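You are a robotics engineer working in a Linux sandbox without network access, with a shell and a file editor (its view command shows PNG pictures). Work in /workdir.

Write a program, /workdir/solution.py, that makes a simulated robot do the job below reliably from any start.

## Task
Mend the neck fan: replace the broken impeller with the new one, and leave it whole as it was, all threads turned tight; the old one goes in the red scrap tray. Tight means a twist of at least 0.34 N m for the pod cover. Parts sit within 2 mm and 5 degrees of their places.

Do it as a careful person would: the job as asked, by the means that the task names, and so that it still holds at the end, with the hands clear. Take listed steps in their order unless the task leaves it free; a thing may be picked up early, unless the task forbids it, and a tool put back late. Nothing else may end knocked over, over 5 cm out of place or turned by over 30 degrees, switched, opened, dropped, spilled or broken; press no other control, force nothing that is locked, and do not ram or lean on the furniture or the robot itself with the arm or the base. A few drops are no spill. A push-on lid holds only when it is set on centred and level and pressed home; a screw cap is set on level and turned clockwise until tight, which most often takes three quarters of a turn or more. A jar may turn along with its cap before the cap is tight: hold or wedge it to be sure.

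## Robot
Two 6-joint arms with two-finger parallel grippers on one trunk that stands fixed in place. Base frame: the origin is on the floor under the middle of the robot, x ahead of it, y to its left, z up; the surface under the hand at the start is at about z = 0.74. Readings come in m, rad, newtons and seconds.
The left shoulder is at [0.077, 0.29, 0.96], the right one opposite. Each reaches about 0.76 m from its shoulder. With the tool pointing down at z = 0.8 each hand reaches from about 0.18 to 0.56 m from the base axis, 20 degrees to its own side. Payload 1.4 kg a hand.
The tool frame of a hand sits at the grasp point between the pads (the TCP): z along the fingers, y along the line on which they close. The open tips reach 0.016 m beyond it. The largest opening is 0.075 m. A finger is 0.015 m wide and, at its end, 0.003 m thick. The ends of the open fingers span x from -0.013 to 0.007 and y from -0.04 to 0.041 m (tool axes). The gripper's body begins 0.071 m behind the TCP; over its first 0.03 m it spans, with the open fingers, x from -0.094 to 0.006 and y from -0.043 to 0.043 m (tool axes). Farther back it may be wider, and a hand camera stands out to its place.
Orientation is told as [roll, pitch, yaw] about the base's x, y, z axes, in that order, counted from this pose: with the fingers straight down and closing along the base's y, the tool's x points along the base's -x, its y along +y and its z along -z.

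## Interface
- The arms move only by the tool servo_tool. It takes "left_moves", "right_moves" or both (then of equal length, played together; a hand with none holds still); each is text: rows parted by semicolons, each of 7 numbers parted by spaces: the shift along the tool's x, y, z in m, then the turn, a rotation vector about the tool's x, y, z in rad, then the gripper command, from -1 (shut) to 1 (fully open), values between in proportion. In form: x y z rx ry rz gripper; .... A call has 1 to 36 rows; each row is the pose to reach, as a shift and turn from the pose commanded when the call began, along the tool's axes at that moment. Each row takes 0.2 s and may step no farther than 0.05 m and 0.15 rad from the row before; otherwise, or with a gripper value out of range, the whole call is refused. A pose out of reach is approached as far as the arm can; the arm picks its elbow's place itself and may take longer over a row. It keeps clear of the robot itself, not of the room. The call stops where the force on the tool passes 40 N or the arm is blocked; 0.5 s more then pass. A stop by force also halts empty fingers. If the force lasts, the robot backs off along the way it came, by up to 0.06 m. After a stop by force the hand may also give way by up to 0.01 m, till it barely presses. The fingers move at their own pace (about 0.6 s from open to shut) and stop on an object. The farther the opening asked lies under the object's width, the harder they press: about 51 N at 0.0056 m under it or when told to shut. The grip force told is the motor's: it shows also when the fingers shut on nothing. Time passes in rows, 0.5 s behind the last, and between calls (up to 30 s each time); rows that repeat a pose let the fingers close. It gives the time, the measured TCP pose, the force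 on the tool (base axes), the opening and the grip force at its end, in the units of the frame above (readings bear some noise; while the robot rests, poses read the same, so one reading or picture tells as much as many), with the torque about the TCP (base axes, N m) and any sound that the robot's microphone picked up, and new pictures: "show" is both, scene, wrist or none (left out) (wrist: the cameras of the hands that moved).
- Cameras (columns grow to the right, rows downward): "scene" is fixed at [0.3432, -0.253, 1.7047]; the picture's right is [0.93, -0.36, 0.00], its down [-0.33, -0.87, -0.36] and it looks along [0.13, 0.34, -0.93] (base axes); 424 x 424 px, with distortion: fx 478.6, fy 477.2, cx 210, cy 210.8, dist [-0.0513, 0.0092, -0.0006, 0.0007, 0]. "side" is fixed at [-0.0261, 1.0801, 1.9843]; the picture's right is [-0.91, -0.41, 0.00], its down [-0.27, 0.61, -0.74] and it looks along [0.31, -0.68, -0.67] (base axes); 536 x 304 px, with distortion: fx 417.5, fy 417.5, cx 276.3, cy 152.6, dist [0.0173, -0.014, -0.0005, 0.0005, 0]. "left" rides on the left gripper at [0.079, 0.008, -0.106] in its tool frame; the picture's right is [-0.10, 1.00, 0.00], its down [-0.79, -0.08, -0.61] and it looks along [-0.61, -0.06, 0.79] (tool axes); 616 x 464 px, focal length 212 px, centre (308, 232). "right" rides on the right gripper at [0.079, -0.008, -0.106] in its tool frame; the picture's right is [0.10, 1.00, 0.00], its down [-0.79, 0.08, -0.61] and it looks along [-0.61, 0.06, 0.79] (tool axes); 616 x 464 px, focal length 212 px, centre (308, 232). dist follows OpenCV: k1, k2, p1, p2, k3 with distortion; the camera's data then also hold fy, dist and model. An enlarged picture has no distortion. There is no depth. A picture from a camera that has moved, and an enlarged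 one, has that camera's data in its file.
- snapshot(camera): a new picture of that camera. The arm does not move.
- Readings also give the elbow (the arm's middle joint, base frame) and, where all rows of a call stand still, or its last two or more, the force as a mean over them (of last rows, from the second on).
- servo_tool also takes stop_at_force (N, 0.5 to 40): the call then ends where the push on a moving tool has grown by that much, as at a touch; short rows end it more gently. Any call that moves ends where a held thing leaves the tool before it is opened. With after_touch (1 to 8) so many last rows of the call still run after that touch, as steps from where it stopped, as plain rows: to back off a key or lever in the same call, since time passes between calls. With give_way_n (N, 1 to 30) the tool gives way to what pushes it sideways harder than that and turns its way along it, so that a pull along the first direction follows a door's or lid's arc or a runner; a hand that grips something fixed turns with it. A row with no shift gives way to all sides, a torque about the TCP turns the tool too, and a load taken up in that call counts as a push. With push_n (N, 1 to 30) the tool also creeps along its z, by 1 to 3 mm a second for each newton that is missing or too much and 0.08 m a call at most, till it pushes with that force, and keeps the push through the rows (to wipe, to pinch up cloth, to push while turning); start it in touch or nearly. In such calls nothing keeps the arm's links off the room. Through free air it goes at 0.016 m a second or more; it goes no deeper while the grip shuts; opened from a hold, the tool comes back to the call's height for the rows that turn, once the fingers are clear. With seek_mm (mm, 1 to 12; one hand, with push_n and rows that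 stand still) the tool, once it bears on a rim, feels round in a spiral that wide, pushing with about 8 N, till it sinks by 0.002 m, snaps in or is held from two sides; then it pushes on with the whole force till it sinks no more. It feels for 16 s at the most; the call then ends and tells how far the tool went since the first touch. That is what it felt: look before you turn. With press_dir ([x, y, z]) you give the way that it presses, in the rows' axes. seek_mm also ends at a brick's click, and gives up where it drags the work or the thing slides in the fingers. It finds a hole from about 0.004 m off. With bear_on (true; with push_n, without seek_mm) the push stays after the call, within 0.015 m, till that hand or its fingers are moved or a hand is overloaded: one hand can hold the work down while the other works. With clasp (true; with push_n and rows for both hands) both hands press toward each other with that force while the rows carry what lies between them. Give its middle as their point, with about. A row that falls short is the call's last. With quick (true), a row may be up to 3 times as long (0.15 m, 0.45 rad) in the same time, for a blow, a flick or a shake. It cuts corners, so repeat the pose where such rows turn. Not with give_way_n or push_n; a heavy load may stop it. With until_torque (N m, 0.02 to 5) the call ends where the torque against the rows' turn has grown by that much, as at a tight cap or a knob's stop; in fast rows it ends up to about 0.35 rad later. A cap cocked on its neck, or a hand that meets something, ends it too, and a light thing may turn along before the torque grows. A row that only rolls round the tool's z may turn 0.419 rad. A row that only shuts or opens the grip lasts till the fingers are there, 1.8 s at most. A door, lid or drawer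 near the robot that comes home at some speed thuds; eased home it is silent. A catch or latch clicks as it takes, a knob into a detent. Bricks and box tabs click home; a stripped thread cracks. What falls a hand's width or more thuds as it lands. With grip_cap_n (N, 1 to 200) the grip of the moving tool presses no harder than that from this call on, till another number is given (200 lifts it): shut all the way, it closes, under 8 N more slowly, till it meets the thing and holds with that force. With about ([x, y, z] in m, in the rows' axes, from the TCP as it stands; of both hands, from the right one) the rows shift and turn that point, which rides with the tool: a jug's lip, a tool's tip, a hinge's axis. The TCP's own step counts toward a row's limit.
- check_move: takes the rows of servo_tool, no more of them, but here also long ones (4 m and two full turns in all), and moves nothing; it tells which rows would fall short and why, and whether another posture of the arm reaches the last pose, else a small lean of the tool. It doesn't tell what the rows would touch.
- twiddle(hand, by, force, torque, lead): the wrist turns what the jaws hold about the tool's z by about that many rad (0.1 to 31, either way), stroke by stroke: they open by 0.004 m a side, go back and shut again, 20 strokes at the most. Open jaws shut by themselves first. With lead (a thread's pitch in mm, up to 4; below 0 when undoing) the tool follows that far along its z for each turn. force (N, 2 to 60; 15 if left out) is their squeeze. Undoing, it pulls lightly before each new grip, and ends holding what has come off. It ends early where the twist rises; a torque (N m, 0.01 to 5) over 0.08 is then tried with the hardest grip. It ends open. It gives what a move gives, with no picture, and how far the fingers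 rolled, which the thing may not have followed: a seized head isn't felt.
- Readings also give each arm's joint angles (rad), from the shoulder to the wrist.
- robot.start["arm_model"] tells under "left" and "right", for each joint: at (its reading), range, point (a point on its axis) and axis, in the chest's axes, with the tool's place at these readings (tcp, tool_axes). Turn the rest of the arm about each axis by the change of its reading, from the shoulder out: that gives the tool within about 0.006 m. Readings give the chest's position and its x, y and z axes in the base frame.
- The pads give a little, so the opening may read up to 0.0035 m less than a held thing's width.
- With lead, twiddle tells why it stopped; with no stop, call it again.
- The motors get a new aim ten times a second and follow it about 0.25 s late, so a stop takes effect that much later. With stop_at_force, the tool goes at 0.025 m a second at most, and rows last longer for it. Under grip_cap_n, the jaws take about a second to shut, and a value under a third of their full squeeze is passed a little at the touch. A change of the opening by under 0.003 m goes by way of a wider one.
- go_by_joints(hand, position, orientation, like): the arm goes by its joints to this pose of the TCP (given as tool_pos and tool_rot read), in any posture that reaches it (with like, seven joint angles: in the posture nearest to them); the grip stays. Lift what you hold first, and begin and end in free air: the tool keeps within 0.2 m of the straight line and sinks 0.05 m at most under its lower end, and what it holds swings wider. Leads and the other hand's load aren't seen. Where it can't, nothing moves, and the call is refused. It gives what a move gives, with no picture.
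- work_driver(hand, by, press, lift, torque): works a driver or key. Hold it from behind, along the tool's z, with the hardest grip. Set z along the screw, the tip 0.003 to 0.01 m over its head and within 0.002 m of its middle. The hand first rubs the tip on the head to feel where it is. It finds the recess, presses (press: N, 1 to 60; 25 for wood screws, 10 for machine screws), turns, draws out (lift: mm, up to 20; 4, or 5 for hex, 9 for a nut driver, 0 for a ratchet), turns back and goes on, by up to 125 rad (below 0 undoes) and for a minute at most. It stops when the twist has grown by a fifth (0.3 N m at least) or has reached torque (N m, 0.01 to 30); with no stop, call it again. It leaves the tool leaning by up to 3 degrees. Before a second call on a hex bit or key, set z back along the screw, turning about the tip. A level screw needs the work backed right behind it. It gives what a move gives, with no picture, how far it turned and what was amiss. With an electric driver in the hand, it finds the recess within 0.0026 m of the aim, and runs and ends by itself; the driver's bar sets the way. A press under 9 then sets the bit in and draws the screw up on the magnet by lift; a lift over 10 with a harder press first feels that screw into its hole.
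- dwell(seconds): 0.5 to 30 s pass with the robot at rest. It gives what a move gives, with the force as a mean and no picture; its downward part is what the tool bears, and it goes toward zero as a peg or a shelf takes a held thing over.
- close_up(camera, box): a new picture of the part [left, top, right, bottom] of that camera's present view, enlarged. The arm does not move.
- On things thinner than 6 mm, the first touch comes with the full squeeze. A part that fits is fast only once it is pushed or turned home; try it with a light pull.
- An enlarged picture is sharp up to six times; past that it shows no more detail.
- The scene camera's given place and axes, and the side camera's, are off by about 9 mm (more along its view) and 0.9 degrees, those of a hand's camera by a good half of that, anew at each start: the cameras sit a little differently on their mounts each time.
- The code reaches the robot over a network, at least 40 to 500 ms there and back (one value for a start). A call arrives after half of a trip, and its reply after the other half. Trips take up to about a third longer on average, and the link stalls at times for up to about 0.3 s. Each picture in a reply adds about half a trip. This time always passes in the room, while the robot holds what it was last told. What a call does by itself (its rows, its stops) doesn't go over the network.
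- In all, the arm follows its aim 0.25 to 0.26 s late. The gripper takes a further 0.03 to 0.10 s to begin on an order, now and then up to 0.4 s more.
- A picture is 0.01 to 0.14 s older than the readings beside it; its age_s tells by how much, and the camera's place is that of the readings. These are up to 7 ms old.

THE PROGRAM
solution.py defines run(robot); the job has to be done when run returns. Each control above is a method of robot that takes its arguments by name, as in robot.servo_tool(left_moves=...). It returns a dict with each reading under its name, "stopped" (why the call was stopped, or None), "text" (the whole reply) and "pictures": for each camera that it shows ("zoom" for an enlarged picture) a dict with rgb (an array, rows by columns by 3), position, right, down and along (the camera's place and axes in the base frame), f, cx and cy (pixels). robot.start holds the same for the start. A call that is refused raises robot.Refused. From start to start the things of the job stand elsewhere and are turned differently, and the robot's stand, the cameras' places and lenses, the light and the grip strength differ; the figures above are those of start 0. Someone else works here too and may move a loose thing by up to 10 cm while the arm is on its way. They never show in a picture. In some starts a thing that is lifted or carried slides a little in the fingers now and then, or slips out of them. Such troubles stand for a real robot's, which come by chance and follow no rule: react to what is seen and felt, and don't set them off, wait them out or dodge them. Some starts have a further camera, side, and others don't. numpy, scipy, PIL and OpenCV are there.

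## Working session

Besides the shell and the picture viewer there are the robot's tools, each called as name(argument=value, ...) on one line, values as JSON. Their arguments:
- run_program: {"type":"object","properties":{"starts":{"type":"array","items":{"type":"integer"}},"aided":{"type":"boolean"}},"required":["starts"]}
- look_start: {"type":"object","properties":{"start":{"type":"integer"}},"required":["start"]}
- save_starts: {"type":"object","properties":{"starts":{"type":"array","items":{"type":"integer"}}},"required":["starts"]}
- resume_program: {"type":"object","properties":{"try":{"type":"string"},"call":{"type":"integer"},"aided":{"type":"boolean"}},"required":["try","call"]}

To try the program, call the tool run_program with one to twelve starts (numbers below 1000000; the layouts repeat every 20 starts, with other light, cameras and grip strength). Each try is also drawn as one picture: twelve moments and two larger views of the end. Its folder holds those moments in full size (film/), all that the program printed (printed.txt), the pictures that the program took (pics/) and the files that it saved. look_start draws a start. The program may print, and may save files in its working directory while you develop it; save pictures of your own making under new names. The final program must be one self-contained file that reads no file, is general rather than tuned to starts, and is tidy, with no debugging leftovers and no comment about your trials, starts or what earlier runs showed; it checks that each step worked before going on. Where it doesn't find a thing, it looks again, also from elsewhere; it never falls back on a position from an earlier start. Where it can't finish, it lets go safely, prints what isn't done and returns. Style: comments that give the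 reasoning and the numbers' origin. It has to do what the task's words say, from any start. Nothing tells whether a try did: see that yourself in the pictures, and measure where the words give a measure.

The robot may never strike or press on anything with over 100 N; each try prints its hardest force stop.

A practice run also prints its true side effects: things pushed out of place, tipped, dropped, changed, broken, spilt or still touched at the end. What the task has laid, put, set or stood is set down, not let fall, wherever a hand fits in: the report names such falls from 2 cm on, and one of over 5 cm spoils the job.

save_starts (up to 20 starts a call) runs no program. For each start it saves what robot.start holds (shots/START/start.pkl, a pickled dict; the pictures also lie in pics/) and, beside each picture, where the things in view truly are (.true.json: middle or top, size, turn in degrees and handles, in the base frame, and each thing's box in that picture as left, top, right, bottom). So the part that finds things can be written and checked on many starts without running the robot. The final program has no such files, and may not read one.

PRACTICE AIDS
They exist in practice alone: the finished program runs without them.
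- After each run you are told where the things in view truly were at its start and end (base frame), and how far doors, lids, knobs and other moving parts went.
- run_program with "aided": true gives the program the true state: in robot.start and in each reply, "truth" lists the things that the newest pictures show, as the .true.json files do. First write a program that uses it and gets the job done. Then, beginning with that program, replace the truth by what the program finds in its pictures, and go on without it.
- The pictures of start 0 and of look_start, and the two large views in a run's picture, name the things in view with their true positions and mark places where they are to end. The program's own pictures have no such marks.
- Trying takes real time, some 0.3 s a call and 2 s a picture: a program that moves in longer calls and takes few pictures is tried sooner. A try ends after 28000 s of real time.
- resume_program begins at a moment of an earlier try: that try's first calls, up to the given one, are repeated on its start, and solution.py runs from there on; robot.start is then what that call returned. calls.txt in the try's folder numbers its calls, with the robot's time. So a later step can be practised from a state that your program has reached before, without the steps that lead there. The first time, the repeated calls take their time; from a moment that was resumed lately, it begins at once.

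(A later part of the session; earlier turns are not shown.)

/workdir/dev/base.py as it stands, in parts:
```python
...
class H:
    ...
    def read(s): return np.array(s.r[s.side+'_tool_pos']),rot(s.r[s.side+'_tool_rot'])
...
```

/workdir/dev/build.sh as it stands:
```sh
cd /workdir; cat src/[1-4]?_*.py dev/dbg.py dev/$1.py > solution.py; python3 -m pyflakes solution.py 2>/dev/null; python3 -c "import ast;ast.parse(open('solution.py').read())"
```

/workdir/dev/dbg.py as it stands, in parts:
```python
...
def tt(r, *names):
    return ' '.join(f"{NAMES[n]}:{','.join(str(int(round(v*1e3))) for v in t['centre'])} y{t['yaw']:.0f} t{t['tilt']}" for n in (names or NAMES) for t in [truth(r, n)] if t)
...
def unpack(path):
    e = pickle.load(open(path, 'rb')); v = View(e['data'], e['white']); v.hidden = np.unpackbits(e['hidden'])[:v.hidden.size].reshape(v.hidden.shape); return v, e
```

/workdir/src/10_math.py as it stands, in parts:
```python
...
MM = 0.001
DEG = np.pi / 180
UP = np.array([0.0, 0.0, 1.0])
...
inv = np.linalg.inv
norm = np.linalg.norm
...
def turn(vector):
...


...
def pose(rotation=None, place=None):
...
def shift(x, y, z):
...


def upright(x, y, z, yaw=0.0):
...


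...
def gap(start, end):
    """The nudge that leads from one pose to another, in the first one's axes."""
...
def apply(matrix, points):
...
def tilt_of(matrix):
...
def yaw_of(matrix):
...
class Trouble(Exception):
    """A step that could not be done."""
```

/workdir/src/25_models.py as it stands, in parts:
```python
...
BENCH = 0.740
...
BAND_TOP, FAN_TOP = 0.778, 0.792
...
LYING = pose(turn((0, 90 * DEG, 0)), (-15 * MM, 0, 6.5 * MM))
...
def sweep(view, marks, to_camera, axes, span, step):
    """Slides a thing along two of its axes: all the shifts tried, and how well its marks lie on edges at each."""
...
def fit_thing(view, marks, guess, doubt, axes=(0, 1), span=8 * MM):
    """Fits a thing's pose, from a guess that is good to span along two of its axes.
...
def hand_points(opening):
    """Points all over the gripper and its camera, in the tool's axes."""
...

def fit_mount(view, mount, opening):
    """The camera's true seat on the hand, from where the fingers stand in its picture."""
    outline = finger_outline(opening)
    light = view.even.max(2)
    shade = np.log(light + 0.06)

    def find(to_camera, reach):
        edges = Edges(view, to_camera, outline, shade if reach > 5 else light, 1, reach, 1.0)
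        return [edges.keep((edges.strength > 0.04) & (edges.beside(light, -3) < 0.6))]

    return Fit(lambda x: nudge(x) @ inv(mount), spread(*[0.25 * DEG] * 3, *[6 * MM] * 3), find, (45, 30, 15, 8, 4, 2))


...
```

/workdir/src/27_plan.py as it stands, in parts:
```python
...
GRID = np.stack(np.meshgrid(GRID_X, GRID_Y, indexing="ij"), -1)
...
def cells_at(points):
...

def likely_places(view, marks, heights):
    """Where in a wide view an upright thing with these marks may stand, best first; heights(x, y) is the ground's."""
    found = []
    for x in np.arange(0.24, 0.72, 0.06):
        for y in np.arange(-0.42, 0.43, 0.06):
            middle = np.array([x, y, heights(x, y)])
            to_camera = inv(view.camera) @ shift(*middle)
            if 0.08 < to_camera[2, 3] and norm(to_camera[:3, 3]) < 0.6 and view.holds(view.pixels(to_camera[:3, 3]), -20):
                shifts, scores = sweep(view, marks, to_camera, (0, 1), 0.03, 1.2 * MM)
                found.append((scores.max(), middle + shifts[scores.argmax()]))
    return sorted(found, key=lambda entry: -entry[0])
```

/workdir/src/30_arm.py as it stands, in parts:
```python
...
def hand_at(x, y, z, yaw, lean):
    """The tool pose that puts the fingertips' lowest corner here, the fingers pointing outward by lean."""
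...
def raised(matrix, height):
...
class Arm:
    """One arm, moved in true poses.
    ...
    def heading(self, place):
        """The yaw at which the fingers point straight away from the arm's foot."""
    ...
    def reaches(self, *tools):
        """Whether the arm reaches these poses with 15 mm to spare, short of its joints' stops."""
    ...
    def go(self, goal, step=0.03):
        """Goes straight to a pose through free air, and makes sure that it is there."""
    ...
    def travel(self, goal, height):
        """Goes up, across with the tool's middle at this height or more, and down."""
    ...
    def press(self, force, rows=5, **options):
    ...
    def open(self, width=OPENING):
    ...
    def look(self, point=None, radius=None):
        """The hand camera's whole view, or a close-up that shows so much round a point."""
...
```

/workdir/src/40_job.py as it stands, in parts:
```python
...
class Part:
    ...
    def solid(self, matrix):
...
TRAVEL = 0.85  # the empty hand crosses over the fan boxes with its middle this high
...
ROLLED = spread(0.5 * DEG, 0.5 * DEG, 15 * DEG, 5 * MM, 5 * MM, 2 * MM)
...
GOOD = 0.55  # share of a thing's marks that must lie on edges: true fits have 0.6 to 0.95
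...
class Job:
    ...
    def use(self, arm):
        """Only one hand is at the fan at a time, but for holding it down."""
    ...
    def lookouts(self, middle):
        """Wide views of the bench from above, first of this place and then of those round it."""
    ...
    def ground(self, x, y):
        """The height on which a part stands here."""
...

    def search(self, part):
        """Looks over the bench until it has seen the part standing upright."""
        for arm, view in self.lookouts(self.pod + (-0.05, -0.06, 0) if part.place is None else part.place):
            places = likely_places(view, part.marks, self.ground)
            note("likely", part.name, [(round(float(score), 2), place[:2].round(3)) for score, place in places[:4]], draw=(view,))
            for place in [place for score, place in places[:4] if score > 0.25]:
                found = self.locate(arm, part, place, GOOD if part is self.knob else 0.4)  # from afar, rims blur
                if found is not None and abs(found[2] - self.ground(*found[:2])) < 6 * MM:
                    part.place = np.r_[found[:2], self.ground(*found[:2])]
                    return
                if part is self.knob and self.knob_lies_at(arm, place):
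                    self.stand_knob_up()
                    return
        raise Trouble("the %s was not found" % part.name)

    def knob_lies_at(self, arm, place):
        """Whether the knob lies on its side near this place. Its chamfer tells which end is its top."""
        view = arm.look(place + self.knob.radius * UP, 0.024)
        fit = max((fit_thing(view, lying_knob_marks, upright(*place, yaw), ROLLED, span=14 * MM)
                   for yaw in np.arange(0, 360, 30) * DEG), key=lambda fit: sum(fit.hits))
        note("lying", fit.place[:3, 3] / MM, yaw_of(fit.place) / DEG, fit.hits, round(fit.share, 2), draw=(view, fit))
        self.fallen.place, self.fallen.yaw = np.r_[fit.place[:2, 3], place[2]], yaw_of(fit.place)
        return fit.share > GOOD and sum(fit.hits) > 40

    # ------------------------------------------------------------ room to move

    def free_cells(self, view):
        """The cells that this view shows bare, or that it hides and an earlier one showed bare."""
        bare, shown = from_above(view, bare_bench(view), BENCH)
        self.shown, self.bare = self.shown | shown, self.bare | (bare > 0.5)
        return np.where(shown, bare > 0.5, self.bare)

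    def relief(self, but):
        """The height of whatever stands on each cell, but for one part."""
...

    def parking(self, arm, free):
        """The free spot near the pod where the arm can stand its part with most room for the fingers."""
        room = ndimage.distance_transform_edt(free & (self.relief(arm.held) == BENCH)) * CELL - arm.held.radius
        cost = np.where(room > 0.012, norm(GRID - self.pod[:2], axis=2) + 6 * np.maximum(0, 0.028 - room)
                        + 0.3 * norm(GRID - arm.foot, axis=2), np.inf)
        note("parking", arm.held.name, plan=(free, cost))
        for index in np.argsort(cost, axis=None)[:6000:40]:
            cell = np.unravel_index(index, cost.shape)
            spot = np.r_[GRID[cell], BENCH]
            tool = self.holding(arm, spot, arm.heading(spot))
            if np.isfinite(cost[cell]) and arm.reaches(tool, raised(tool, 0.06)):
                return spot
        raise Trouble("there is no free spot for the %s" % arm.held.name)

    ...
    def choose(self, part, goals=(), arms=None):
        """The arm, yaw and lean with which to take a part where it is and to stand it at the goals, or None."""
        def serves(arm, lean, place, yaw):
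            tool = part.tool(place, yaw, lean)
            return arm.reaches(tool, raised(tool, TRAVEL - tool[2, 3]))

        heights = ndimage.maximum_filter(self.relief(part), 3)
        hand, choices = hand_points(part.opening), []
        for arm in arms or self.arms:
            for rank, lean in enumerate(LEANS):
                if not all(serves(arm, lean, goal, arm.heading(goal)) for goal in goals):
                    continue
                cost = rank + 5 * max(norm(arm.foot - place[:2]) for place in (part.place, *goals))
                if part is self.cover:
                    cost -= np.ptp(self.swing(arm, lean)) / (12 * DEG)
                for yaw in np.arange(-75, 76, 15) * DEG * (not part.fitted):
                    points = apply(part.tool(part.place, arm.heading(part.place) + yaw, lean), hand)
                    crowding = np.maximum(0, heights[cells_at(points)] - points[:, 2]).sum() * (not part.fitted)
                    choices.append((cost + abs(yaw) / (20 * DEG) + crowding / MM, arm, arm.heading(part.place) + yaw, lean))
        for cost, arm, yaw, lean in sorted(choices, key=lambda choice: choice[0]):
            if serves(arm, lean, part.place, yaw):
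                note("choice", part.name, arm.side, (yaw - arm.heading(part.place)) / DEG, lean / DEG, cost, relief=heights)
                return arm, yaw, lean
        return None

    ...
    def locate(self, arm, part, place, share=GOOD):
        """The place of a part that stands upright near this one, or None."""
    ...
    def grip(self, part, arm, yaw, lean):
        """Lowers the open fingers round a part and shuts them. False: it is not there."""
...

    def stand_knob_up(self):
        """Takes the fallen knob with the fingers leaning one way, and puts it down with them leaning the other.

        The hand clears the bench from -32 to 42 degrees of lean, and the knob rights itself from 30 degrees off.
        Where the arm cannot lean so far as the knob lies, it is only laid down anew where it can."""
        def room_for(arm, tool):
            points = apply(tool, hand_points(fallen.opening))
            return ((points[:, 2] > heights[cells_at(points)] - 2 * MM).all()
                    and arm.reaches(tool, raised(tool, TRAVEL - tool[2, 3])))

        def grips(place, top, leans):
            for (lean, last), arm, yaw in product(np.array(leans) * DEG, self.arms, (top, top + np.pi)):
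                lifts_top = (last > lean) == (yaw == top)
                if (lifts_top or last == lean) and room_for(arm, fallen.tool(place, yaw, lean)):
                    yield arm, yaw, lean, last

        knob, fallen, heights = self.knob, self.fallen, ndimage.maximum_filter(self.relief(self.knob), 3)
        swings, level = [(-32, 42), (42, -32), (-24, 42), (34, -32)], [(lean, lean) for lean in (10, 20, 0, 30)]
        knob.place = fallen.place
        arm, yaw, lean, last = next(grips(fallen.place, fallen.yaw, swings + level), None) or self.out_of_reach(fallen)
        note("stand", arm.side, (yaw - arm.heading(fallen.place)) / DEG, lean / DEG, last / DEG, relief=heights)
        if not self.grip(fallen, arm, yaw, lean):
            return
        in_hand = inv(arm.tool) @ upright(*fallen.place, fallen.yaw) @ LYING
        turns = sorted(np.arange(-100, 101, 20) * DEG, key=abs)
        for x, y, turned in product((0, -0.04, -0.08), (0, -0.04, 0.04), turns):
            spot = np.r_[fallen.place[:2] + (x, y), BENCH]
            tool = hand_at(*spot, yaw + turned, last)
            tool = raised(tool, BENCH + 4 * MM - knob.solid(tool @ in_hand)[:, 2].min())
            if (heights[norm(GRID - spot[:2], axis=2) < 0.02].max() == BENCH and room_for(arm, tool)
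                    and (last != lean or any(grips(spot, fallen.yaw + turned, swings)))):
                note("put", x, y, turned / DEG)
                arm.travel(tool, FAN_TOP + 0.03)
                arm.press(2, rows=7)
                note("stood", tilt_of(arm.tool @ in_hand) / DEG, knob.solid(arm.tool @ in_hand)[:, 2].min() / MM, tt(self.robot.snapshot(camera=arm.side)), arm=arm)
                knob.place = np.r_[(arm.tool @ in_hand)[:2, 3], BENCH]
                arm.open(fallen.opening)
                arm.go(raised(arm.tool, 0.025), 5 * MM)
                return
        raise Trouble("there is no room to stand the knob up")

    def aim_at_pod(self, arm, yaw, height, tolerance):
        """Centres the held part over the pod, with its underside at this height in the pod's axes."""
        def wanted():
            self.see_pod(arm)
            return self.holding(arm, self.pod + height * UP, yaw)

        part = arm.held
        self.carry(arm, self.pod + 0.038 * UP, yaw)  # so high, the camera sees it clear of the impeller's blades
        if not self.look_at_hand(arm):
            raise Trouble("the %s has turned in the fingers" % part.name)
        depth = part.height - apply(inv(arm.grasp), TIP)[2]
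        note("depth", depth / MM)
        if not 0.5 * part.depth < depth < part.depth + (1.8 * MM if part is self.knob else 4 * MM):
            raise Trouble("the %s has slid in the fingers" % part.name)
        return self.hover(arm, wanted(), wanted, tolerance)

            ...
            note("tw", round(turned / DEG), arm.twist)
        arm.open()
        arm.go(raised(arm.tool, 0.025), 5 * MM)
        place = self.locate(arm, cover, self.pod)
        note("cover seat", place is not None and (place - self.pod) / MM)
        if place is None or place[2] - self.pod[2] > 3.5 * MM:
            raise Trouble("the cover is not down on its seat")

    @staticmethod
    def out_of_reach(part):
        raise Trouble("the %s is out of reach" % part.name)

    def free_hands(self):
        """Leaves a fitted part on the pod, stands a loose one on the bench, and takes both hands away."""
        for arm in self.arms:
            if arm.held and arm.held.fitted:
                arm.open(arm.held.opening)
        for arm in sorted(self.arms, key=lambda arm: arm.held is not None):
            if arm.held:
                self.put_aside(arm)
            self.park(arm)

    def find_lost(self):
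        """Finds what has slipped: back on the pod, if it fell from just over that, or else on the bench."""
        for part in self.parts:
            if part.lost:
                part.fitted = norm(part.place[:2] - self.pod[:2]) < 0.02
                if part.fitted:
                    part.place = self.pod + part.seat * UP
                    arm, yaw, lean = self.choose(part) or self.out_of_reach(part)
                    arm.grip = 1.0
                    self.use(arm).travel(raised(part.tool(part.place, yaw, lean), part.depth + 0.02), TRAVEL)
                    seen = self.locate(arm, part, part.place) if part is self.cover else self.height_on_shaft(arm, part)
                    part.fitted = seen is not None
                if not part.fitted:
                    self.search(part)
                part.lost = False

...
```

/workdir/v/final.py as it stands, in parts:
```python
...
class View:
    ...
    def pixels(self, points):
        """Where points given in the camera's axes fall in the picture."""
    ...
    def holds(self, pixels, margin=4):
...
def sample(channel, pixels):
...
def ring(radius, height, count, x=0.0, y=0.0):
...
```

View /workdir/v/a.png

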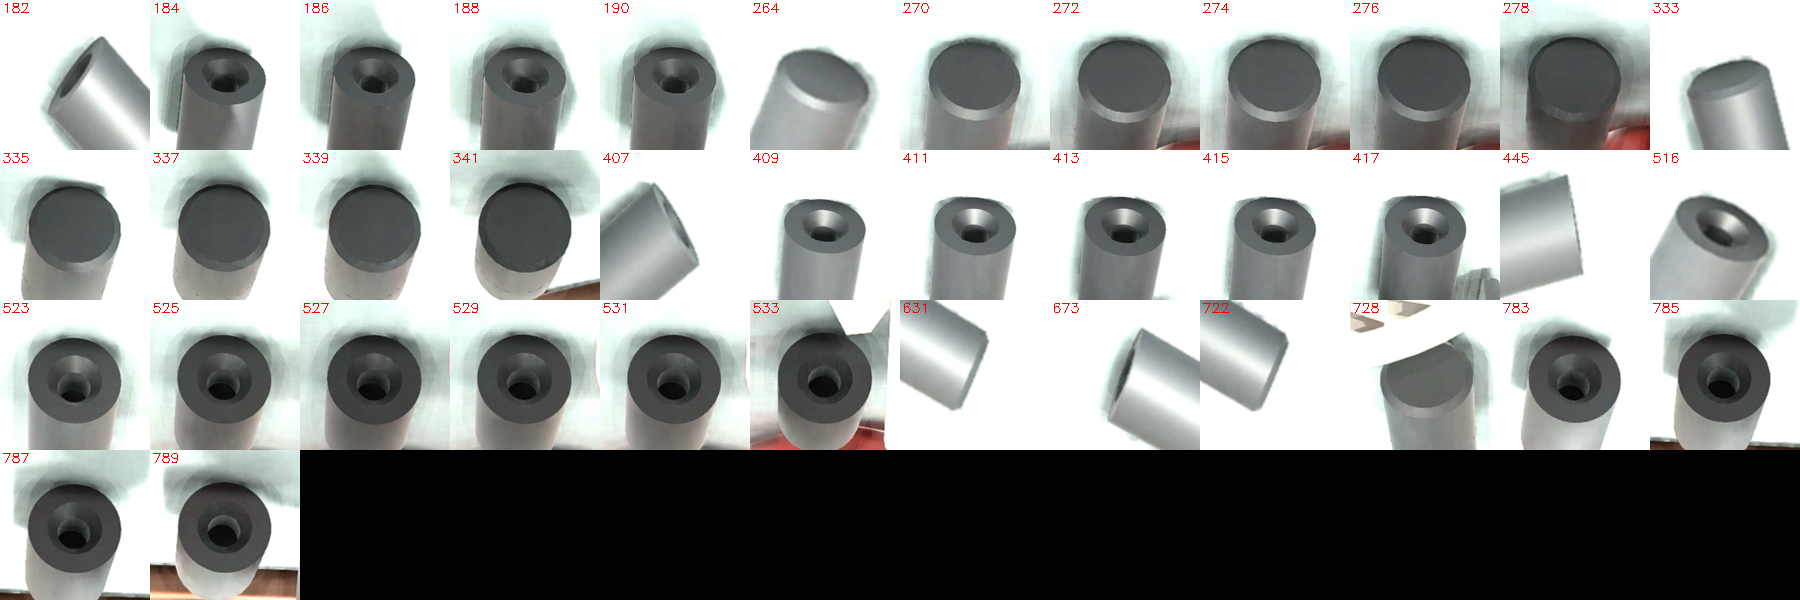

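```bash
cd /workdir; cp -r src old/src_v5; python3 - <<'E'
import re
def sub(f, a, b, n=1):
    s = open(f).read(); assert s.count(a) >= 1, a; assert n is None or s.count(a) == n, (a, s.count(a)); open(f, 'w').write(s.replace(a, b))
def between(f, a, b, new):
    s = open(f).read(); i = s.index(a); j = s.index(b, i) if b else len(s); open(f, 'w').write(s[:i] + new + s[j:])
P, M, J = 'src/27_plan.py', 'src/25_models.py', 'src/40_job.py'
between(P, 'def likely_places', None, '''def likely_places(view, marks, ground, yaws=(0,)):
    """The four poses at which a wide view looks most like a thing with these marks; ground(x, y) is a height."""
    span, found = (0.03 if len(yaws) == 1 else 0.04), []  # turned squares must overlap more to leave no gaps
    for x, y, yaw in product(np.arange(0.24, 0.72, 0.06), np.arange(-0.42, 0.43, 0.06), yaws):
        middle = upright(x, y, ground(x, y), yaw)
        to_camera = inv(view.camera) @ middle
        ray = to_camera[:3, 3]
        if ray[2] > 0.08 and norm(ray) < 0.6 and view.holds(view.pixels(ray), -20):
            shifts, scores = sweep(view, marks, to_camera, (0, 1), span, span / 25)
            found.append((scores.max(), middle @ shift(*shifts[scores.argmax()])))
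    found.sort(key=lambda entry: -entry[0])
    note("likely", marks.__name__, [(round(float(s), 2), p[:2, 3].round(3)) for s, p in found[:4]], draw=(view,))
    return [place for score, place in found[:4] if score > 0.25]  # the thing itself scores 0.4 to 0.8
''')
sub(M, '''def fit_mount(''', '''def shows_hole(view, face):
    """Whether the knob's end with these axes is the hollow one: its shade varies by a fifth, the top's hardly at all."""
    disc = np.concatenate([ring(radius * MM, 0, 16).points for radius in (0.5, 1.5, 2.5, 3.5)])
    shades = sample(cv2.GaussianBlur(view.grey, (0, 0), 1.5), view.pixels(apply(inv(view.camera) @ face, disc)))
    note("hole", shades.std() / shades.mean())
    return shades.std() > 0.08 * shades.mean()


def fit_mount(''')
between(J, '    def search(self, part):', '    # ------------------------------------------------------------ room to move', '''    def search(self, part):
        """Looks over the bench until it has seen the part upright; a knob that lies on its side is stood up."""
        for arm, view in self.lookouts(self.pod + (-0.05, -0.06, 0) if part.place is None else part.place):
            for guess in likely_places(view, part.marks, self.ground):
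                found = self.locate(arm, part, guess[:3, 3], GOOD if part is self.knob else 0.4)  # from afar, rims blur
                if found is not None and abs(found[2] - self.ground(*found[:2])) < 6 * MM:
                    part.place = np.r_[found[:2], self.ground(*found[:2])]
                    return
            if part is self.knob:
                guesses = likely_places(view, lying_knob_marks, self.ground, np.arange(0, 180, 30) * DEG)
                if any(self.knob_lies_at(arm, guess) for guess in guesses[:2]):
                    self.stand_knob_up()
                    return
        raise Trouble("the %s was not found" % part.name)

    def knob_lies_at(self, arm, guess):
        """Whether the knob lies on its side near this pose. Which end is its top shows only in a view along it."""
        view = arm.look(guess[:3, 3] + self.knob.radius * UP, 0.024)
        fit = max((fit_thing(view, lying_knob_marks, guess @ upright(0, 0, 0, yaw), ROLLED, span=12 * MM)
                   for yaw in np.array([0, -15, 15, 180]) * DEG), key=lambda fit: sum(fit.hits))
        note("lying", fit.place[:3, 3] / MM, yaw_of(fit.place) / DEG, fit.hits, round(fit.share, 2), draw=(view, fit))
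        if fit.share < 0.68 or sum(fit.hits) < 40:  # edges of other things fit it by up to 0.63
            return False
        lying, length = fit.place @ LYING, self.knob.height
        hollow_end_near = apply(inv(lying), view.camera[:3, 3])[2] < length / 2
        if shows_hole(view, lying @ shift(0, 0, 0 if hollow_end_near else length)) != hollow_end_near:
            lying = lying @ pose(turn((np.pi, 0, 0)), length * UP)
        x, y, _ = apply(lying @ inv(LYING), (0, 0, 0))
        self.fallen.yaw = np.arctan2(lying[1, 2], lying[0, 2])
        self.knob.place = self.fallen.place = np.array([x, y, self.ground(x, y)])
        return True

''')
sub(J, '''    def parking(self, arm, free):''', '''    @staticmethod
    def crowding(heights, arm, tool, part, place):
        """How deep in all the hand at this pose, and its camera's line of sight to a part, are in other things."""
        sight = np.linspace(apply(tool, arm.mount[:3, 3]), place + 5 * MM * UP, 20)
        points = np.r_[apply(tool, hand_points(part.opening)), sight]
        return np.maximum(0, heights[cells_at(points)] - points[:, 2]).sum()

    def parking(self, arm, free):''')
sub(J, '''        heights = ndimage.maximum_filter(self.relief(part), 3)
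        hand, choices = hand_points(part.opening), []
''', '''        heights, choices = ndimage.maximum_filter(self.relief(part), 3), []
''')
sub(J, '''                for yaw in np.arange(-75, 76, 15) * DEG * (not part.fitted):
                    points = apply(part.tool(part.place, arm.heading(part.place) + yaw, lean), hand)
                    crowding = np.maximum(0, heights[cells_at(points)] - points[:, 2]).sum() * (not part.fitted)
                    choices.append((cost + abs(yaw) / (20 * DEG) + crowding / MM, arm, arm.heading(part.place) + yaw, lean))
''', '''                if part.fitted:
                    choices.append((cost, arm, arm.heading(part.place), lean))
                    continue
                for turned in np.arange(-75, 76, 15) * DEG:
                    yaw = arm.heading(part.place) + turned
                    crowding = self.crowding(heights, arm, part.tool(part.place, yaw, lean), part, part.place)
                    choices.append((cost + abs(turned) / (20 * DEG) + crowding / MM, arm, yaw, lean))
''')
between(J, '    def stand_knob_up(self):', '    def aim_at_pod', '''    def stand_knob_up(self):
        """Takes the fallen knob with the fingers leaning one way, and puts it down with them leaning the other.

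        The hand clears the bench from -32 to 42 degrees of lean, and the knob rights itself from 30 degrees off.
        Where the arm cannot lean so far as the knob lies, it is only laid down anew where it can."""
        def room_for(arm, tool, place):
            return (self.crowding(heights, arm, tool, fallen, place) == 0
                    and arm.reaches(tool, raised(tool, TRAVEL - tool[2, 3])))

        def grip_for(place, top, leans):
            for (lean, last), arm, yaw in product(np.array(leans) * DEG, self.arms, (top, top + np.pi)):
                lifts_top = (last > lean) == (yaw == top)
                if (lifts_top or last == lean) and room_for(arm, fallen.tool(place, yaw, lean), place):
                    return arm, yaw, lean, last
            return None

        knob, fallen, heights = self.knob, self.fallen, ndimage.maximum_filter(self.relief(self.knob), 5)
        swings, level = [(-32, 42), (42, -32), (-24, 42), (34, -32)], [(lean, lean) for lean in (10, 20, 0, 30)]
        arm, yaw, lean, _ = grip_for(fallen.place, fallen.yaw, level) or self.out_of_reach(fallen)
        self.use(arm).travel(raised(fallen.tool(fallen.place, yaw, lean), 0.02), TRAVEL)
        if not self.knob_lies_at(arm, upright(*fallen.place, fallen.yaw)):
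            return
        arm, yaw, lean, last = grip_for(fallen.place, fallen.yaw, swings + level) or self.out_of_reach(fallen)
        note("stand", arm.side, (yaw - arm.heading(fallen.place)) / DEG, lean / DEG, last / DEG, relief=heights)
        if not self.grip(fallen, arm, yaw, lean):
            return
        in_hand = inv(arm.tool) @ upright(*fallen.place, fallen.yaw) @ LYING
        turns = sorted(np.arange(-100, 101, 20) * DEG, key=abs)
        for x, y, turned in product((0, -0.04, -0.08, -0.12), (0, -0.04, 0.04), turns):
            spot = np.r_[fallen.place[:2] + (x, y), BENCH]
            tool = hand_at(*spot, yaw + turned, last)
            tool = raised(tool, BENCH + 3 * MM - knob.solid(tool @ in_hand)[:, 2].min())
            if (heights[norm(GRID - spot[:2], axis=2) < 0.02].max() == BENCH and room_for(arm, tool, spot)
                    and (last != lean or grip_for(spot, fallen.yaw + turned, swings))):
                note("put", x, y, turned / DEG)
                arm.travel(tool, FAN_TOP + 0.03)
                arm.press(4, rows=10)
                note("stood", tilt_of(arm.tool @ in_hand) / DEG, knob.solid(arm.tool @ in_hand)[:, 2].min() / MM, tt(self.robot.snapshot(camera=arm.side)), arm=arm)
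                knob.place = np.r_[(arm.tool @ in_hand)[:2, 3], BENCH]
                arm.open(fallen.opening)
                arm.go(raised(arm.tool, 0.025), 5 * MM)
                return
        raise Trouble("there is no room to stand the knob up")

''')
E
sh dev/build.sh r5; cat > dev/m3.py <<'E'
exec(open('/workdir/dev/lib.py').read())
def note(*a, **k): print(round(float(a[1]), 3), end=' ')
for l in open('runs/039_start141/log.txt'):
    w = l.split('||')[0].split()
    if ('fallen knob [' in l or w[2] == 'lying'):
        sh = float(w[-1] if w[2] == 'lying' else w[-2])
        if sh < 0.66: continue
        v, e = unpack('runs/039_start141/d/%s_%s.pkl' % (w[0], 'lying' if w[2] == 'lying' else 'locate'))
        K = e['place'] @ LYING
        z = 0 if apply(inv(K), v.camera[:3, 3])[2] < 10 * MM else 21 * MM
        print(w[0], shows_hole(v, K @ shift(0, 0, z)), end=' | ')
E
python3 dev/m3.py
```

```text
0.155 182 True | 0.384 184 True | 0.353 186 True | 0.327 188 True | 0.335 190 True | 0.056 264 False | 0.018 270 False | 0.018 272 False | 0.014 274 False | 0.015 276 False | 0.023 278 False | 0.059 333 False | 0.029 335 False | 0.028 337 False | 0.031 339 False | 0.031 341 False | 0.095 407 True | 0.471 409 True | 0.527 411 True | 0.556 413 True | 0.535 415 True | 0.54 417 True | 0.055 445 False | 0.399 516 True | 0.378 523 True | 0.391 525 True | 0.391 527 True | 0.381 529 True | 0.373 531 True | 0.439 533 True | 0.036 631 False | 0.194 673 True | 0.037 722 False | 0.037 728 False | 0.369 783 True | 0.426 785 True | 0.428 787 True | 0.48 789 True | 
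```

resume_program(try="035_start141", call=150, aided=true)

```text
start 141: the program crashed; ended at 397 s after 90 calls; force stops 0; side effects: nf knob is still touched; picture: runs/041_start141/film.png
truly, at the start (base frame, m): new impeller middle [0.312, -0.146, 0.752], turned 43.0 degrees; pod cover middle [0.455, -0.027, 0.78], turned -90.0 degrees; broken impeller middle [0.455, -0.027, 0.768], turned -90.0 degrees; red scrap tray top [0.531, -0.19, 0.744], turned -89.0 degrees; pink fan box middle [0.385, -0.376, 0.778], turned -91.0 degrees; neck fan body middle [0.522, 0.035, 0.769], turned -90.0 degrees; purple fan box middle [0.385, -0.462, 0.778], turned -90.0 degrees; red scrap tray middle [0.531, -0.19, 0.755], turned -89.0 degrees; white lead box middle [0.398, -0.541, 0.76], turned -89.0 degrees; scent pad middle [0.503, 0.355, 0.745], turned -90.0 degrees; shipping label middle [0.568, -0.49, 0.815], turned -90.0 degrees; yellow key middle [0.363, 0.425, 0.745], turned -90.0 degrees; blue cell middle [0.453, 0.423, 0.754], turned -90.0 degrees; scent cap middle [0.568, 0.355, 0.745], turned -90.0 degrees; label feeder middle [0.594, -0.49, 0.777], turned -90.0 degrees; white key middle [0.363, 0.48, 0.745], turned -90.0 degrees
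truly, at the end (base frame, m): new impeller middle [0.456, -0.027, 0.768], turned 47.0 degrees; retaining knob middle [0.284, 0.355, 0.945], turned 27.0 degrees; pod cover middle [0.358, -0.047, 0.752], turned 75.0 degrees; broken impeller middle [0.532, -0.192, 0.756], turned -112.0 degrees; red scrap tray top [0.531, -0.19, 0.744], turned -89.0 degrees; red scrap tray middle [0.531, -0.19, 0.755], turned -89.0 degrees; neck fan body middle [0.522, 0.035, 0.769], turned -90.0 degrees; yellow key middle [0.363, 0.425, 0.745], turned -90.0 degrees; pink fan box middle [0.385, -0.376, 0.778], turned -91.0 degrees; white key middle [0.363, 0.48, 0.745], turned -90.0 degrees; blue cell middle [0.453, 0.423, 0.754], turned -90.0 degrees; strap eye middle [0.356, 0.535, 0.749], turned -90.0 degrees; scent pad middle [0.503, 0.355, 0.745], turned -90.0 degrees; key board middle [0.453, 0.512, 0.758], turned -90.0 degrees; purple fan box middle [0.385, -0.462, 0.778], turned -90.0 degrees; leaflet middle [0.79, -0.095, 0.873], turned -87.0 degrees
truly, parts that move: fan carton left bottom flap turns from 90 (shut) to 0 (open) degrees: 0 at the start, 0 to 0 on the way, 0 at the end; fan carton front bottom flap turns from 90 (shut) to 0 (open) degrees: 0 at the start, 0 to 0 on the way, 0 at the end; fan carton left wall turns from 90 (shut) to 0 (open) degrees: 2 at the start, 2 to 2 on the way, 2 at the end
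Mishap: the left hand is held up on its way
Mishap: the fallen knob is held up on its way
Mishap: the fallen knob is held up on its way
Mishap: the fallen knob is held up on its way
30 True False knob:306,-127,805 y-150 t25
Traceback (most recent call last):
  File "solution.py", line 1778, in run
    arm = topple(job, dyaw * DEG, outward)
  File "solution.py", line 1769, in topple
    assert job.grip(knob, arm, yaw, l1)
           ~~~~~~~~^^^^^^^^^^^^^^^^^^^^
AssertionError
```

```bash
cd /workdir; sed 's/cov:[^ ]* y[^ ]* t[^ ]*//; s/old:.*tray:[^ ]* y[^ ]* t[^ ]*//; s/  */ /g' runs/041_start141/log.txt | cut -c1-230; sed -n 175,225p runs/041_start141/calls.txt | cut -c1-150
```

```text
150 t0 choice knob right 0.0 20.0 2.1897
152 t251 locate knob [448.37 -94.16 736.94] [76, 17] 0.86 -0.0068 || knob:459,-100,750 y-97 t0 
154 t253 locate knob [446.49 -91.8 737.06] [81, 20] 0.94 -0.005 || knob:459,-100,750 y-97 t0 
154 t253 hover [-0.98 2.02 -0.43]
156 t255 locate knob [446.85 -91.8 737.11] [81, 20] 0.94 -0.0035 || knob:459,-100,750 y-97 t0 
156 t255 hover [-1.27 -1.34 0.84]
158 t257 locate knob [446.93 -91.87 737.05] [78, 20] 0.91 -0.0039 || knob:459,-100,750 y-97 t0 
158 t257 hover [ 0.02 -0.51 0.07]
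160 t259 locate knob [447.01 -92.44 736.9 ] [79, 20] 0.92 -0.0014 || knob:459,-100,750 y-97 t0 
160 t259 round [-0.05 0.37 0.15]
161 t262 shut 0.0115 | F [-1. -0.6 2.3] Mz -0.05 w 0.0115 tcp [442.94 -99.67 767.63] cmd-read [-0.37 0.01 0.02]
166 t268 TOPPLED 57.9653 True knob:461,-93,747 y-30 t90 
166 t268 choice knob right 0.0 20.0 2.3856
168 t273 locate knob [444.28 -89.21 737.63] [21, 0] 0.19 -0.0086 || knob:461,-93,747 y-30 t90 
170 t276 likely knob_marks [(0.36, array([ 0.33, -0.03])), (0.32, array([ 0.49, -0.14])), (0.31, array([0.47, 0.08])), (0.28, array([ 0.45, -0.44]))] || knob:461,-93,747 y-30 t90 
171 t276 locate knob [329.8 -37.06 736.71] [32, 4] 0.33 -0.0148 || knob:461,-93,747 y-30 t90 
172 t276 locate knob [ 491.65 -134.82 745.55] [32, 1] 0.31 0.0559 || knob:461,-93,747 y-30 t90 
173 t276 locate knob [471.09 79.62 738.2 ] [23, 8] 0.29 0.2632 || knob:461,-93,747 y-30 t90 
174 t276 locate knob [ 449.31 -435.72 741.99] [11, 4] 0.16 -0.0973 || knob:461,-93,747 y-30 t90 
174 t276 likely lying_knob_marks [(0.76, array([ 0.45, -0.09])), (0.74, array([ 0.45, -0.09])), (0.5, array([ 0.45, -0.44])), (0.5, array([ 0.45, -0.44]))] || knob:461,-93,747 y-30 t90 
175 t276 lying [451.69 -84.87 737.66] 59.4721 [88] 1.0 || knob:461,-93,747 y-30 t90 
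175 t276 hole 0.10177511
177 t288 lying [452.36 -82.91 737.1 ] 58.9055 [65] 0.74 || knob:461,-93,747 y-30 t90 
177 t288 hole 0.31893268
177 t288 stand right 29.919 30.0 30.0
179 t292 locate fallen knob [452.66 -82.95 737.08] [72] 0.82 -0.0068 || knob:461,-93,747 y-30 t90 
181 t294 locate fallen knob [451.5 -80.91 737.26] [63] 0.72 -0.0025 || knob:461,-93,747 y-30 t90 
181 t294 hover [-2.65 2.09 0.24]
183 t296 locate fallen knob [451.66 -80.51 737.63] [60] 0.68 -0.0044 || knob:461,-93,747 y-30 t90 
183 t296 hover [2.28 0.22 1.29]
185 t299 locate fallen knob [451.51 -80.87 737.69] [61] 0.69 -0.003 || knob:461,-93,747 y-30 t90 
185 t299 hover [ 0.93 0.15 -0.54]
187 t301 locate fallen knob [451.71 -81.07 737.32] [53] 0.6 0.0061 || knob:461,-93,747 y-30 t90 
187 t301 round [-0.58 0.13 -0.81]
188 t304 shut 0.0118 | F [2.9 0.5 1.4] Mz -0.05 w 0.0118 tcp [451.15 -81.9 756.33] cmd-read [-0.23 -1.14 1.04]
188 t304 put -0.04 -0.04 20.0
191 t311 stood 89.8396 735.9576 knob:423,-132,746 y-10 t90 | F [ 0.3 -1.2 9. ] Mz 0.0 w 0.0118 tcp [ 410.68 -121.36 755.01] cmd-read [0. 0. 0.]
194 t316 choice knob right 0.0 20.0 2.3856
196 t321 locate knob [ 407.46 -136.01 741.08] [15, 6] 0.19 -0.0073 || knob:423,-132,747 y-11 t90 
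198 t324 likely knob_marks [(0.38, array([ 0.35, -0.42])), (0.35, array([0.47, 0.08])), (0.33, array([ 0.35, -0.38])), (0.32, array([ 0.36, -0.05]))] || knob:423,-132,747 y-11 t90 
199 t324 locate knob [ 352.18 -424.72 742.36] [13, 1] 0.13 -0.0974 || knob:423,-132,747 y-11 t90 
200 t324 locate knob [465. 72.97 754.26] [22, 11] 0.31 0.2368 || knob:423,-132,747 y-11 t90 
201 t324 locate knob [ 349.46 -382.82 730.74] [20, 3] 0.21 -0.1 || knob:423,-132,747 y-11 t90 
202 t324 locate knob [358.47 -36.95 747.17] [28, 8] 0.33 -0.021 || knob:423,-132,747 y-11 t90 
202 t324 likely lying_knob_marks [(0.68, array([ 0.39, -0.43])), (0.62, array([ 0.39, -0.43])), (0.53, array([ 0.41, -0.12])), (0.47, array([ 0.41, -0.12]))] || knob:423,-132,747 y-11 t90 
203 t324 lying [ 388.55 -425.5 740.47] 89.5115 [25] 0.28 || knob:423,-132,747 y-11 t90 
204 t324 lying [ 391.15 -434.3 741.65] -90.7141 [26] 0.3 || knob:423,-132,747 y-11 t90 
206 t335 likely knob_marks [(0.38, array([ 0.36, -0.05])), (0.3, array([0.47, 0.12])), (0.3, array([0.47, 0.07])), (0.3, array([ 0.47, -0.05]))] || knob:423,-132,747 y-11 t90 
207 t335 locate knob [352.48 -55.98 743.15] [28, 7] 0.32 -0.015 || knob:423,-132,747 y-11 t90 
208 t335 locate knob [463.82 112.04 757.59] [19, 9] 0.26 -0.0158 || knob:423,-132,747 y-11 t90 
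209 t335 locate knob [477.18 83.44 749.34] [31, 2] 0.31 0.1998 || knob:423,-132,747 y-11 t90 
210 t335 locate knob [462.98 -43.74 739.47] [33, 4] 0.34 0.0759 || knob:423,-132,747 y-11 t90 
210 t335 likely lying_knob_marks [(0.5, array([ 0.41, -0.13])), (0.41, array([0.47, 0.07])), (0.4, array([ 0.41, -0.13])), (0.39, array([ 0.44, -0.43]))] || knob:423,-132,747 y-11 t90 
211 t335 lying [ 412.73 -126.01 737. ] 78.5786 [75] 0.85 || knob:423,-132,747 y-11 t90 
211 t335 hole 0.18871771
213 t346 lying [ 411.58 -122.54 737.56] 78.7119 [69] 0.78 || knob:423,-132,747 y-11 t90 
213 t346 hole 0.318941
213 t346 stand left 308.9331 34.0 -32.0
216 t358 locate fallen knob [ 415.54 -126.73 741. ] [73] 0.83 0.0032 || knob:423,-132,747 y-11 t90 
218 t360 locate fallen knob [ 417.37 -125.1 741.27] [75] 0.85 0.003 || knob:423,-132,747 y-11 t90 
218 t360 hover [2.06 3.06 0.67]
220 t362 locate fallen knob [ 417.58 -124.72 741.35] [81] 0.92 0.0025 || knob:423,-132,747 y-11 t90 
220 t362 hover [-0.92 0.21 1.02]
222 t365 locate fallen knob [ 416.78 -125.15 741.25] [86] 0.98 0.0105 || knob:423,-132,747 y-11 t90 
222 t365 round [ 0.51 0.42 -1.06]
223 t367 shut 0.0121 | F [-5.7 5.2 2.6] Mz 0.03 w 0.0121 tcp [ 418.32 -122.44 760.18] cmd-read [-0.78 0.18 0.8 ]
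223 t367 put -0.12 0 -60.0
224 t373 ! left hand out of reach, approached as far as the arm can: row 21 (row 21: the arm would meet the robot's body; short by 0.012 m and 0.0 rad)
227 t376 ! left hand out of reach, approached as far as the arm can: row 1 (row 1: the arm would meet the robot's body; short by 0.029 m and 0.0 rad)
228 t377 ! left hand out of reach, approached as far as the arm can: row 1 (row 1: the arm would meet the robot's body; short by 0.024 m and 0.0 rad)
229 t378 ! left hand out of reach, approached as far as the arm can: row 1 (row 1: the arm would meet the robot's body; short by 0.026 m and 0.0 rad)
230 t378 TROUBLE the left hand is held up on its way knob:306,-127,805 y-150 t25 
230 t378 parking fallen knob
230 t378 carry [782. 782. 782. 782. 782. 782. 782. 782. 782. 782. 782. 782. 782. 782. 782. 782. 782. 782. 782. 782.]
231 t379 ! left hand out of reach, approached as far as the arm can: row 1 (row 1: the arm would meet the robot's body; short by 0.01 m and 0.0 rad)
232 t379 TROUBLE the fallen knob is held up on its way knob:306,-127,805 y-150 t25 
232 t379 parking fallen knob
232 t379 carry [782. 782. 782. 782. 782. 782. 782. 782. 782. 782. 782. 782. 782. 782. 782. 782. 782. 782. 782. 782.]
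233 t380 ! left hand out of reach, approached as far as the arm can: row 1 (row 1: the arm would meet the robot's body; short by 0.01 m and 0.0 rad)
234 t380 TROUBLE the fallen knob is held up on its way knob:306,-127,805 y-150 t25 
234 t380 parking fallen knob
234 t380 carry [782. 782. 782. 782. 782. 782. 782. 782. 782. 782. 782. 782. 782. 782. 782. 782. 782. 782. 782. 782.]
235 t382 ! left hand out of reach, approached as far as the arm can: row 1 (row 1: the arm would meet the robot's body; short by 0.009 m and 0.0 rad)
236 t382 TROUBLE the fallen knob is held up on its way knob:306,-127,805 y-150 t25 
237 t382 choice knob right 0.0 20.0 1.9701
240 t396 locate knob [ 411.58 -122.54 740. ] [0, 0] 0.0 -0.0098 || knob:284,355,945 y27 t67 
175 283.5 s close_up
176 288.0 s servo_tool
177 288.2 s close_up
178 292.1 s servo_tool
179 292.4 s close_up
180 294.3 s servo_tool
181 294.5 s close_up
182 296.4 s servo_tool
183 296.6 s close_up
184 298.6 s servo_tool
185 298.8 s close_up
186 301.1 s servo_tool
187 301.3 s close_up
188 304.0 s servo_tool
189 307.9 s servo_tool
190 310.6 s servo_tool
191 310.7 s snapshot
192 312.6 s servo_tool
193 314.5 s servo_tool
194 315.9 s servo_tool
195 320.8 s servo_tool
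196 321.0 s close_up
197 324.5 s servo_tool
198 324.7 s snapshot
199 325.8 s close_up
200 326.5 s close_up
201 327.1 s close_up
202 327.6 s close_up
203 331.7 s close_up
204 332.2 s close_up
205 334.9 s servo_tool
206 335.1 s snapshot
207 336.0 s close_up
208 336.6 s close_up
209 337.2 s close_up
210 337.9 s close_up
211 341.4 s close_up
212 346.5 s servo_tool
213 346.7 s close_up
214 352.0 s servo_tool
215 358.1 s servo_tool
216 358.3 s close_up
217 360.2 s servo_tool
218 360.4 s close_up
219 362.3 s servo_tool
220 362.5 s close_up
221 364.6 s servo_tool
222 364.8 s close_up
223 367.2 s servo_tool
224 372.9 s servo_tool
225 374.0 s servo_tool
```

View /workdir/runs/041_start141/film.png

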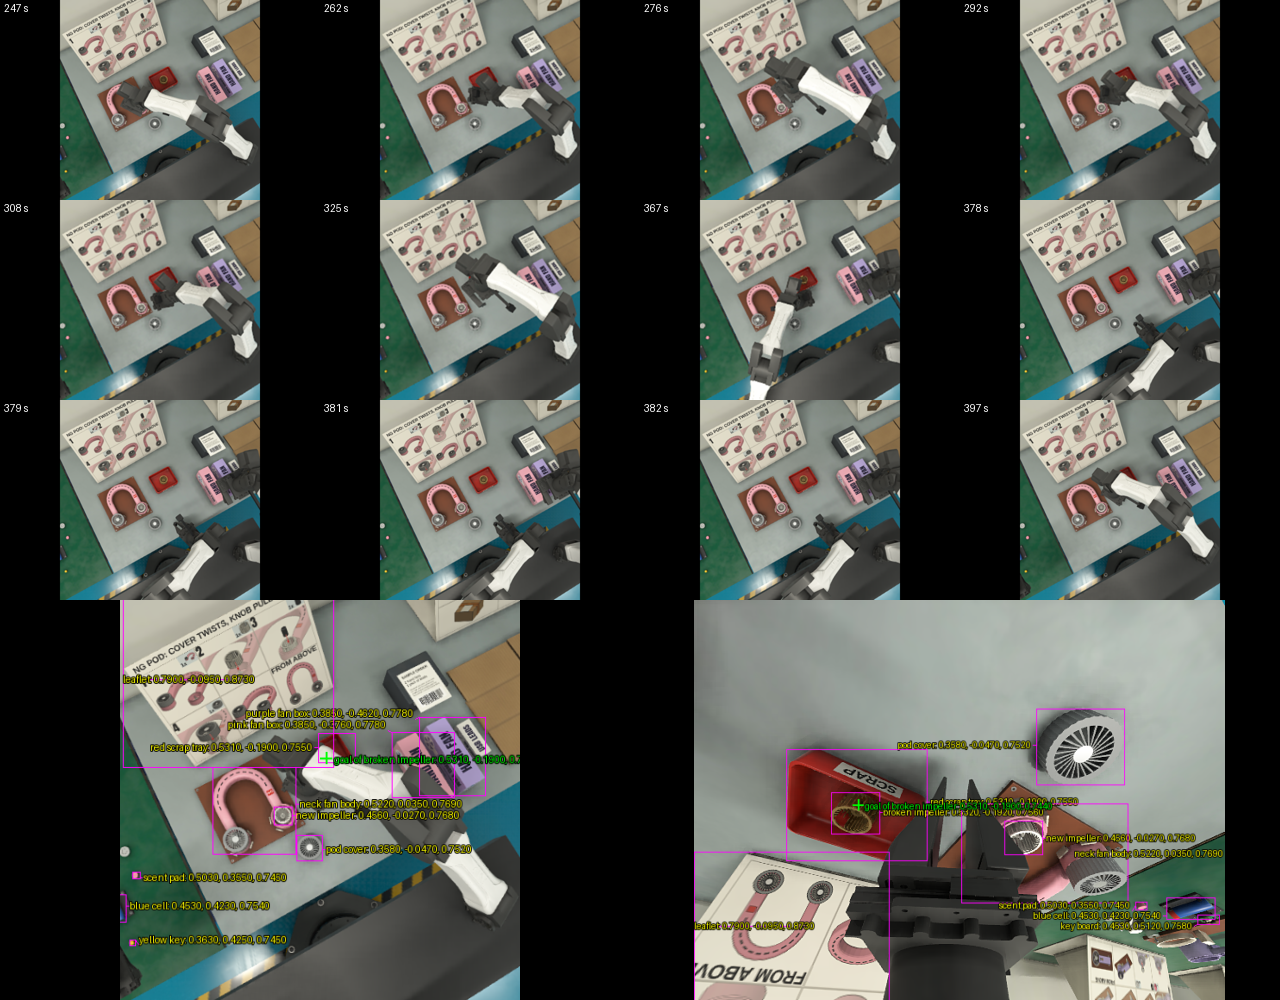

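```bash
cd /workdir; cat > dev/r6.py <<'E'

def run(robot):
    for side, s in (('left', -1), ('right', 1)):
        arm = Arm(robot, side)
        for lean, z, dy in ((20, .755, 0), (40, .755, 0), (-32, .755, 0), (20, .85, 0), (20, .755, 60), (20, .755, -60)):
            if side == 'right' and (lean, z, dy) != (20, .755, 0): continue
            print(side, 'lean', lean, 'z', z, 'dy', dy)
            for h in (45, 50, 55, 60, 65, 70, 75):
                row = ''
                for r in (.28, .34, .40, .46, .52, .58):
                    x, y = arm.foot + r * np.array([np.cos(h * DEG), s * np.sin(h * DEG)])
                    tool = hand_at(x, y, z, s * (h + dy) * DEG, lean * DEG)
                    if not arm.reaches(tool): row += ' '; continue
                    g = gap(arm.read, tool)
                    t = robot.check_move(**{side + '_moves': ' '.join('%.5f' % v for v in (*g[3:], *g[:3], 1))})['text']
                    row += 'B' if 'body' in t or 'itself' in t else '?' if 'short' in t and 'no row' not in t.lower() else '.'
                    if row[-1] != 'B' and (h, r) == (45, .4) or row[-1] == '?': print('   ', t[:200].replace('\n', ' | '))
                print(' ', h, row)
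E
sh dev/build.sh r6; python3 - <<'E'
import glob,re
import numpy as np
# how far across the arms went in regular runs
out=[]
for f in glob.glob('runs/03[45]*/log.txt'):
    side=None
    for l in open(f):
        w=l.split()
        if w[2]=='choice': side='left' if ' left ' in l else 'right'
        m=re.search(r'tcp \[\s*(\S+)\s+(\S+)',l)
        if m and side and w[2] in('shut','set'):
            x,y=float(m[1])-77,float(m[2])-(290 if side=='left' else -290)
            out.append((round(np.degrees(np.arctan2(y,x))*(1 if side=='right' else -1)),round(np.hypot(x,y)),side,f[5:17]))
print(sorted(set(out))[::-1][:25])
E
```

```text
[(58, 465, 'left', '034_start124'), (57, 473, 'left', '035_start144'), (56, 466, 'right', '035_start149'), (54, 432, 'right', '035_start148'), (53, 496, 'right', '034_start133'), (53, 391, 'left', '035_start148'), (52, 518, 'right', '034_start135'), (52, 432, 'right', '034_start124'), (52, 424, 'right', '035_start142'), (51, 511, 'right', '035_start148'), (51, 466, 'left', '034_start131'), (50, 555, 'right', '035_start143'), (50, 474, 'left', '035_start151'), (50, 434, 'right', '035_start144'), (48, 561, 'right', '034_start139'), (48, 557, 'right', '034_start133'), (48, 415, 'left', '035_start146'), (48, 363, 'left', '035_start149'), (47, 433, 'right', '034_start131'), (47, 426, 'left', '034_start137'), (47, 425, 'left', '035_start142'), (47, 358, 'right', '034_start134'), (46, 524, 'left', '034_start136'), (46, 520, 'right', '035_start140'), (46, 518, 'right', '035_start140')]
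```

resume_program(try="035_start141", call=1, aided=true)

```text
start 141: the program crashed; ended at 3 s after 0 calls; force stops 0; side effects: none; picture: runs/042_start141/film.png
truly, at the start (base frame, m): new impeller middle [0.312, -0.146, 0.752], turned 43.0 degrees; pod cover middle [0.455, -0.027, 0.78], turned -90.0 degrees; broken impeller middle [0.455, -0.027, 0.768], turned -90.0 degrees; red scrap tray top [0.531, -0.19, 0.744], turned -89.0 degrees; pink fan box middle [0.385, -0.376, 0.778], turned -91.0 degrees; neck fan body middle [0.522, 0.035, 0.769], turned -90.0 degrees; purple fan box middle [0.385, -0.462, 0.778], turned -90.0 degrees; red scrap tray middle [0.531, -0.19, 0.755], turned -89.0 degrees; white lead box middle [0.398, -0.541, 0.76], turned -89.0 degrees; scent pad middle [0.503, 0.355, 0.745], turned -90.0 degrees; shipping label middle [0.568, -0.49, 0.815], turned -90.0 degrees; yellow key middle [0.363, 0.425, 0.745], turned -90.0 degrees; blue cell middle [0.453, 0.423, 0.754], turned -90.0 degrees; scent cap middle [0.568, 0.355, 0.745], turned -90.0 degrees; label feeder middle [0.594, -0.49, 0.777], turned -90.0 degrees; white key middle [0.363, 0.48, 0.745], turned -90.0 degrees
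truly, at the end (base frame, m): new impeller middle [0.312, -0.146, 0.752], turned 43.0 degrees; pod cover middle [0.455, -0.027, 0.78], turned -90.0 degrees; broken impeller middle [0.455, -0.027, 0.768], turned -90.0 degrees; red scrap tray top [0.531, -0.19, 0.744], turned -89.0 degrees; pink fan box middle [0.385, -0.376, 0.778], turned -91.0 degrees; purple fan box middle [0.385, -0.462, 0.778], turned -90.0 degrees; white lead box middle [0.398, -0.541, 0.76], turned -89.0 degrees; neck fan body middle [0.522, 0.035, 0.769], turned -90.0 degrees; shipping label middle [0.568, -0.49, 0.815], turned -90.0 degrees; red scrap tray middle [0.531, -0.19, 0.755], turned -89.0 degrees; scent pad middle [0.503, 0.355, 0.745], turned -90.0 degrees; yellow key middle [0.363, 0.425, 0.745], turned -90.0 degrees; label feeder middle [0.594, -0.49, 0.777], turned -90.0 degrees; fan carton left bottom flap middle [0.35, -0.7, 0.749], turned to 0.0 degrees (shut 90.0, open 0.0); blue cell middle [0.453, 0.423, 0.754], turned -90.0 degrees; scent cap middle [0.568, 0.355, 0.745], turned -90.0 degrees
truly, parts that move: fan carton left bottom flap turns from 90 (shut) to 0 (open) degrees: 0 at the start, 0 to 0 on the way, 0 at the end
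Traceback (most recent call last):
  File "solution.py", line 1762, in run
    arm = Arm(robot, side)
  File "solution.py", line 635, in __init__
    self.mount = inv(self.read) @ View(robot.start["pictures"][side]).camera
                                       ~~~~~~~~~~~~~~~~~~~~~~~^^^^^^
KeyError: 'left'
```

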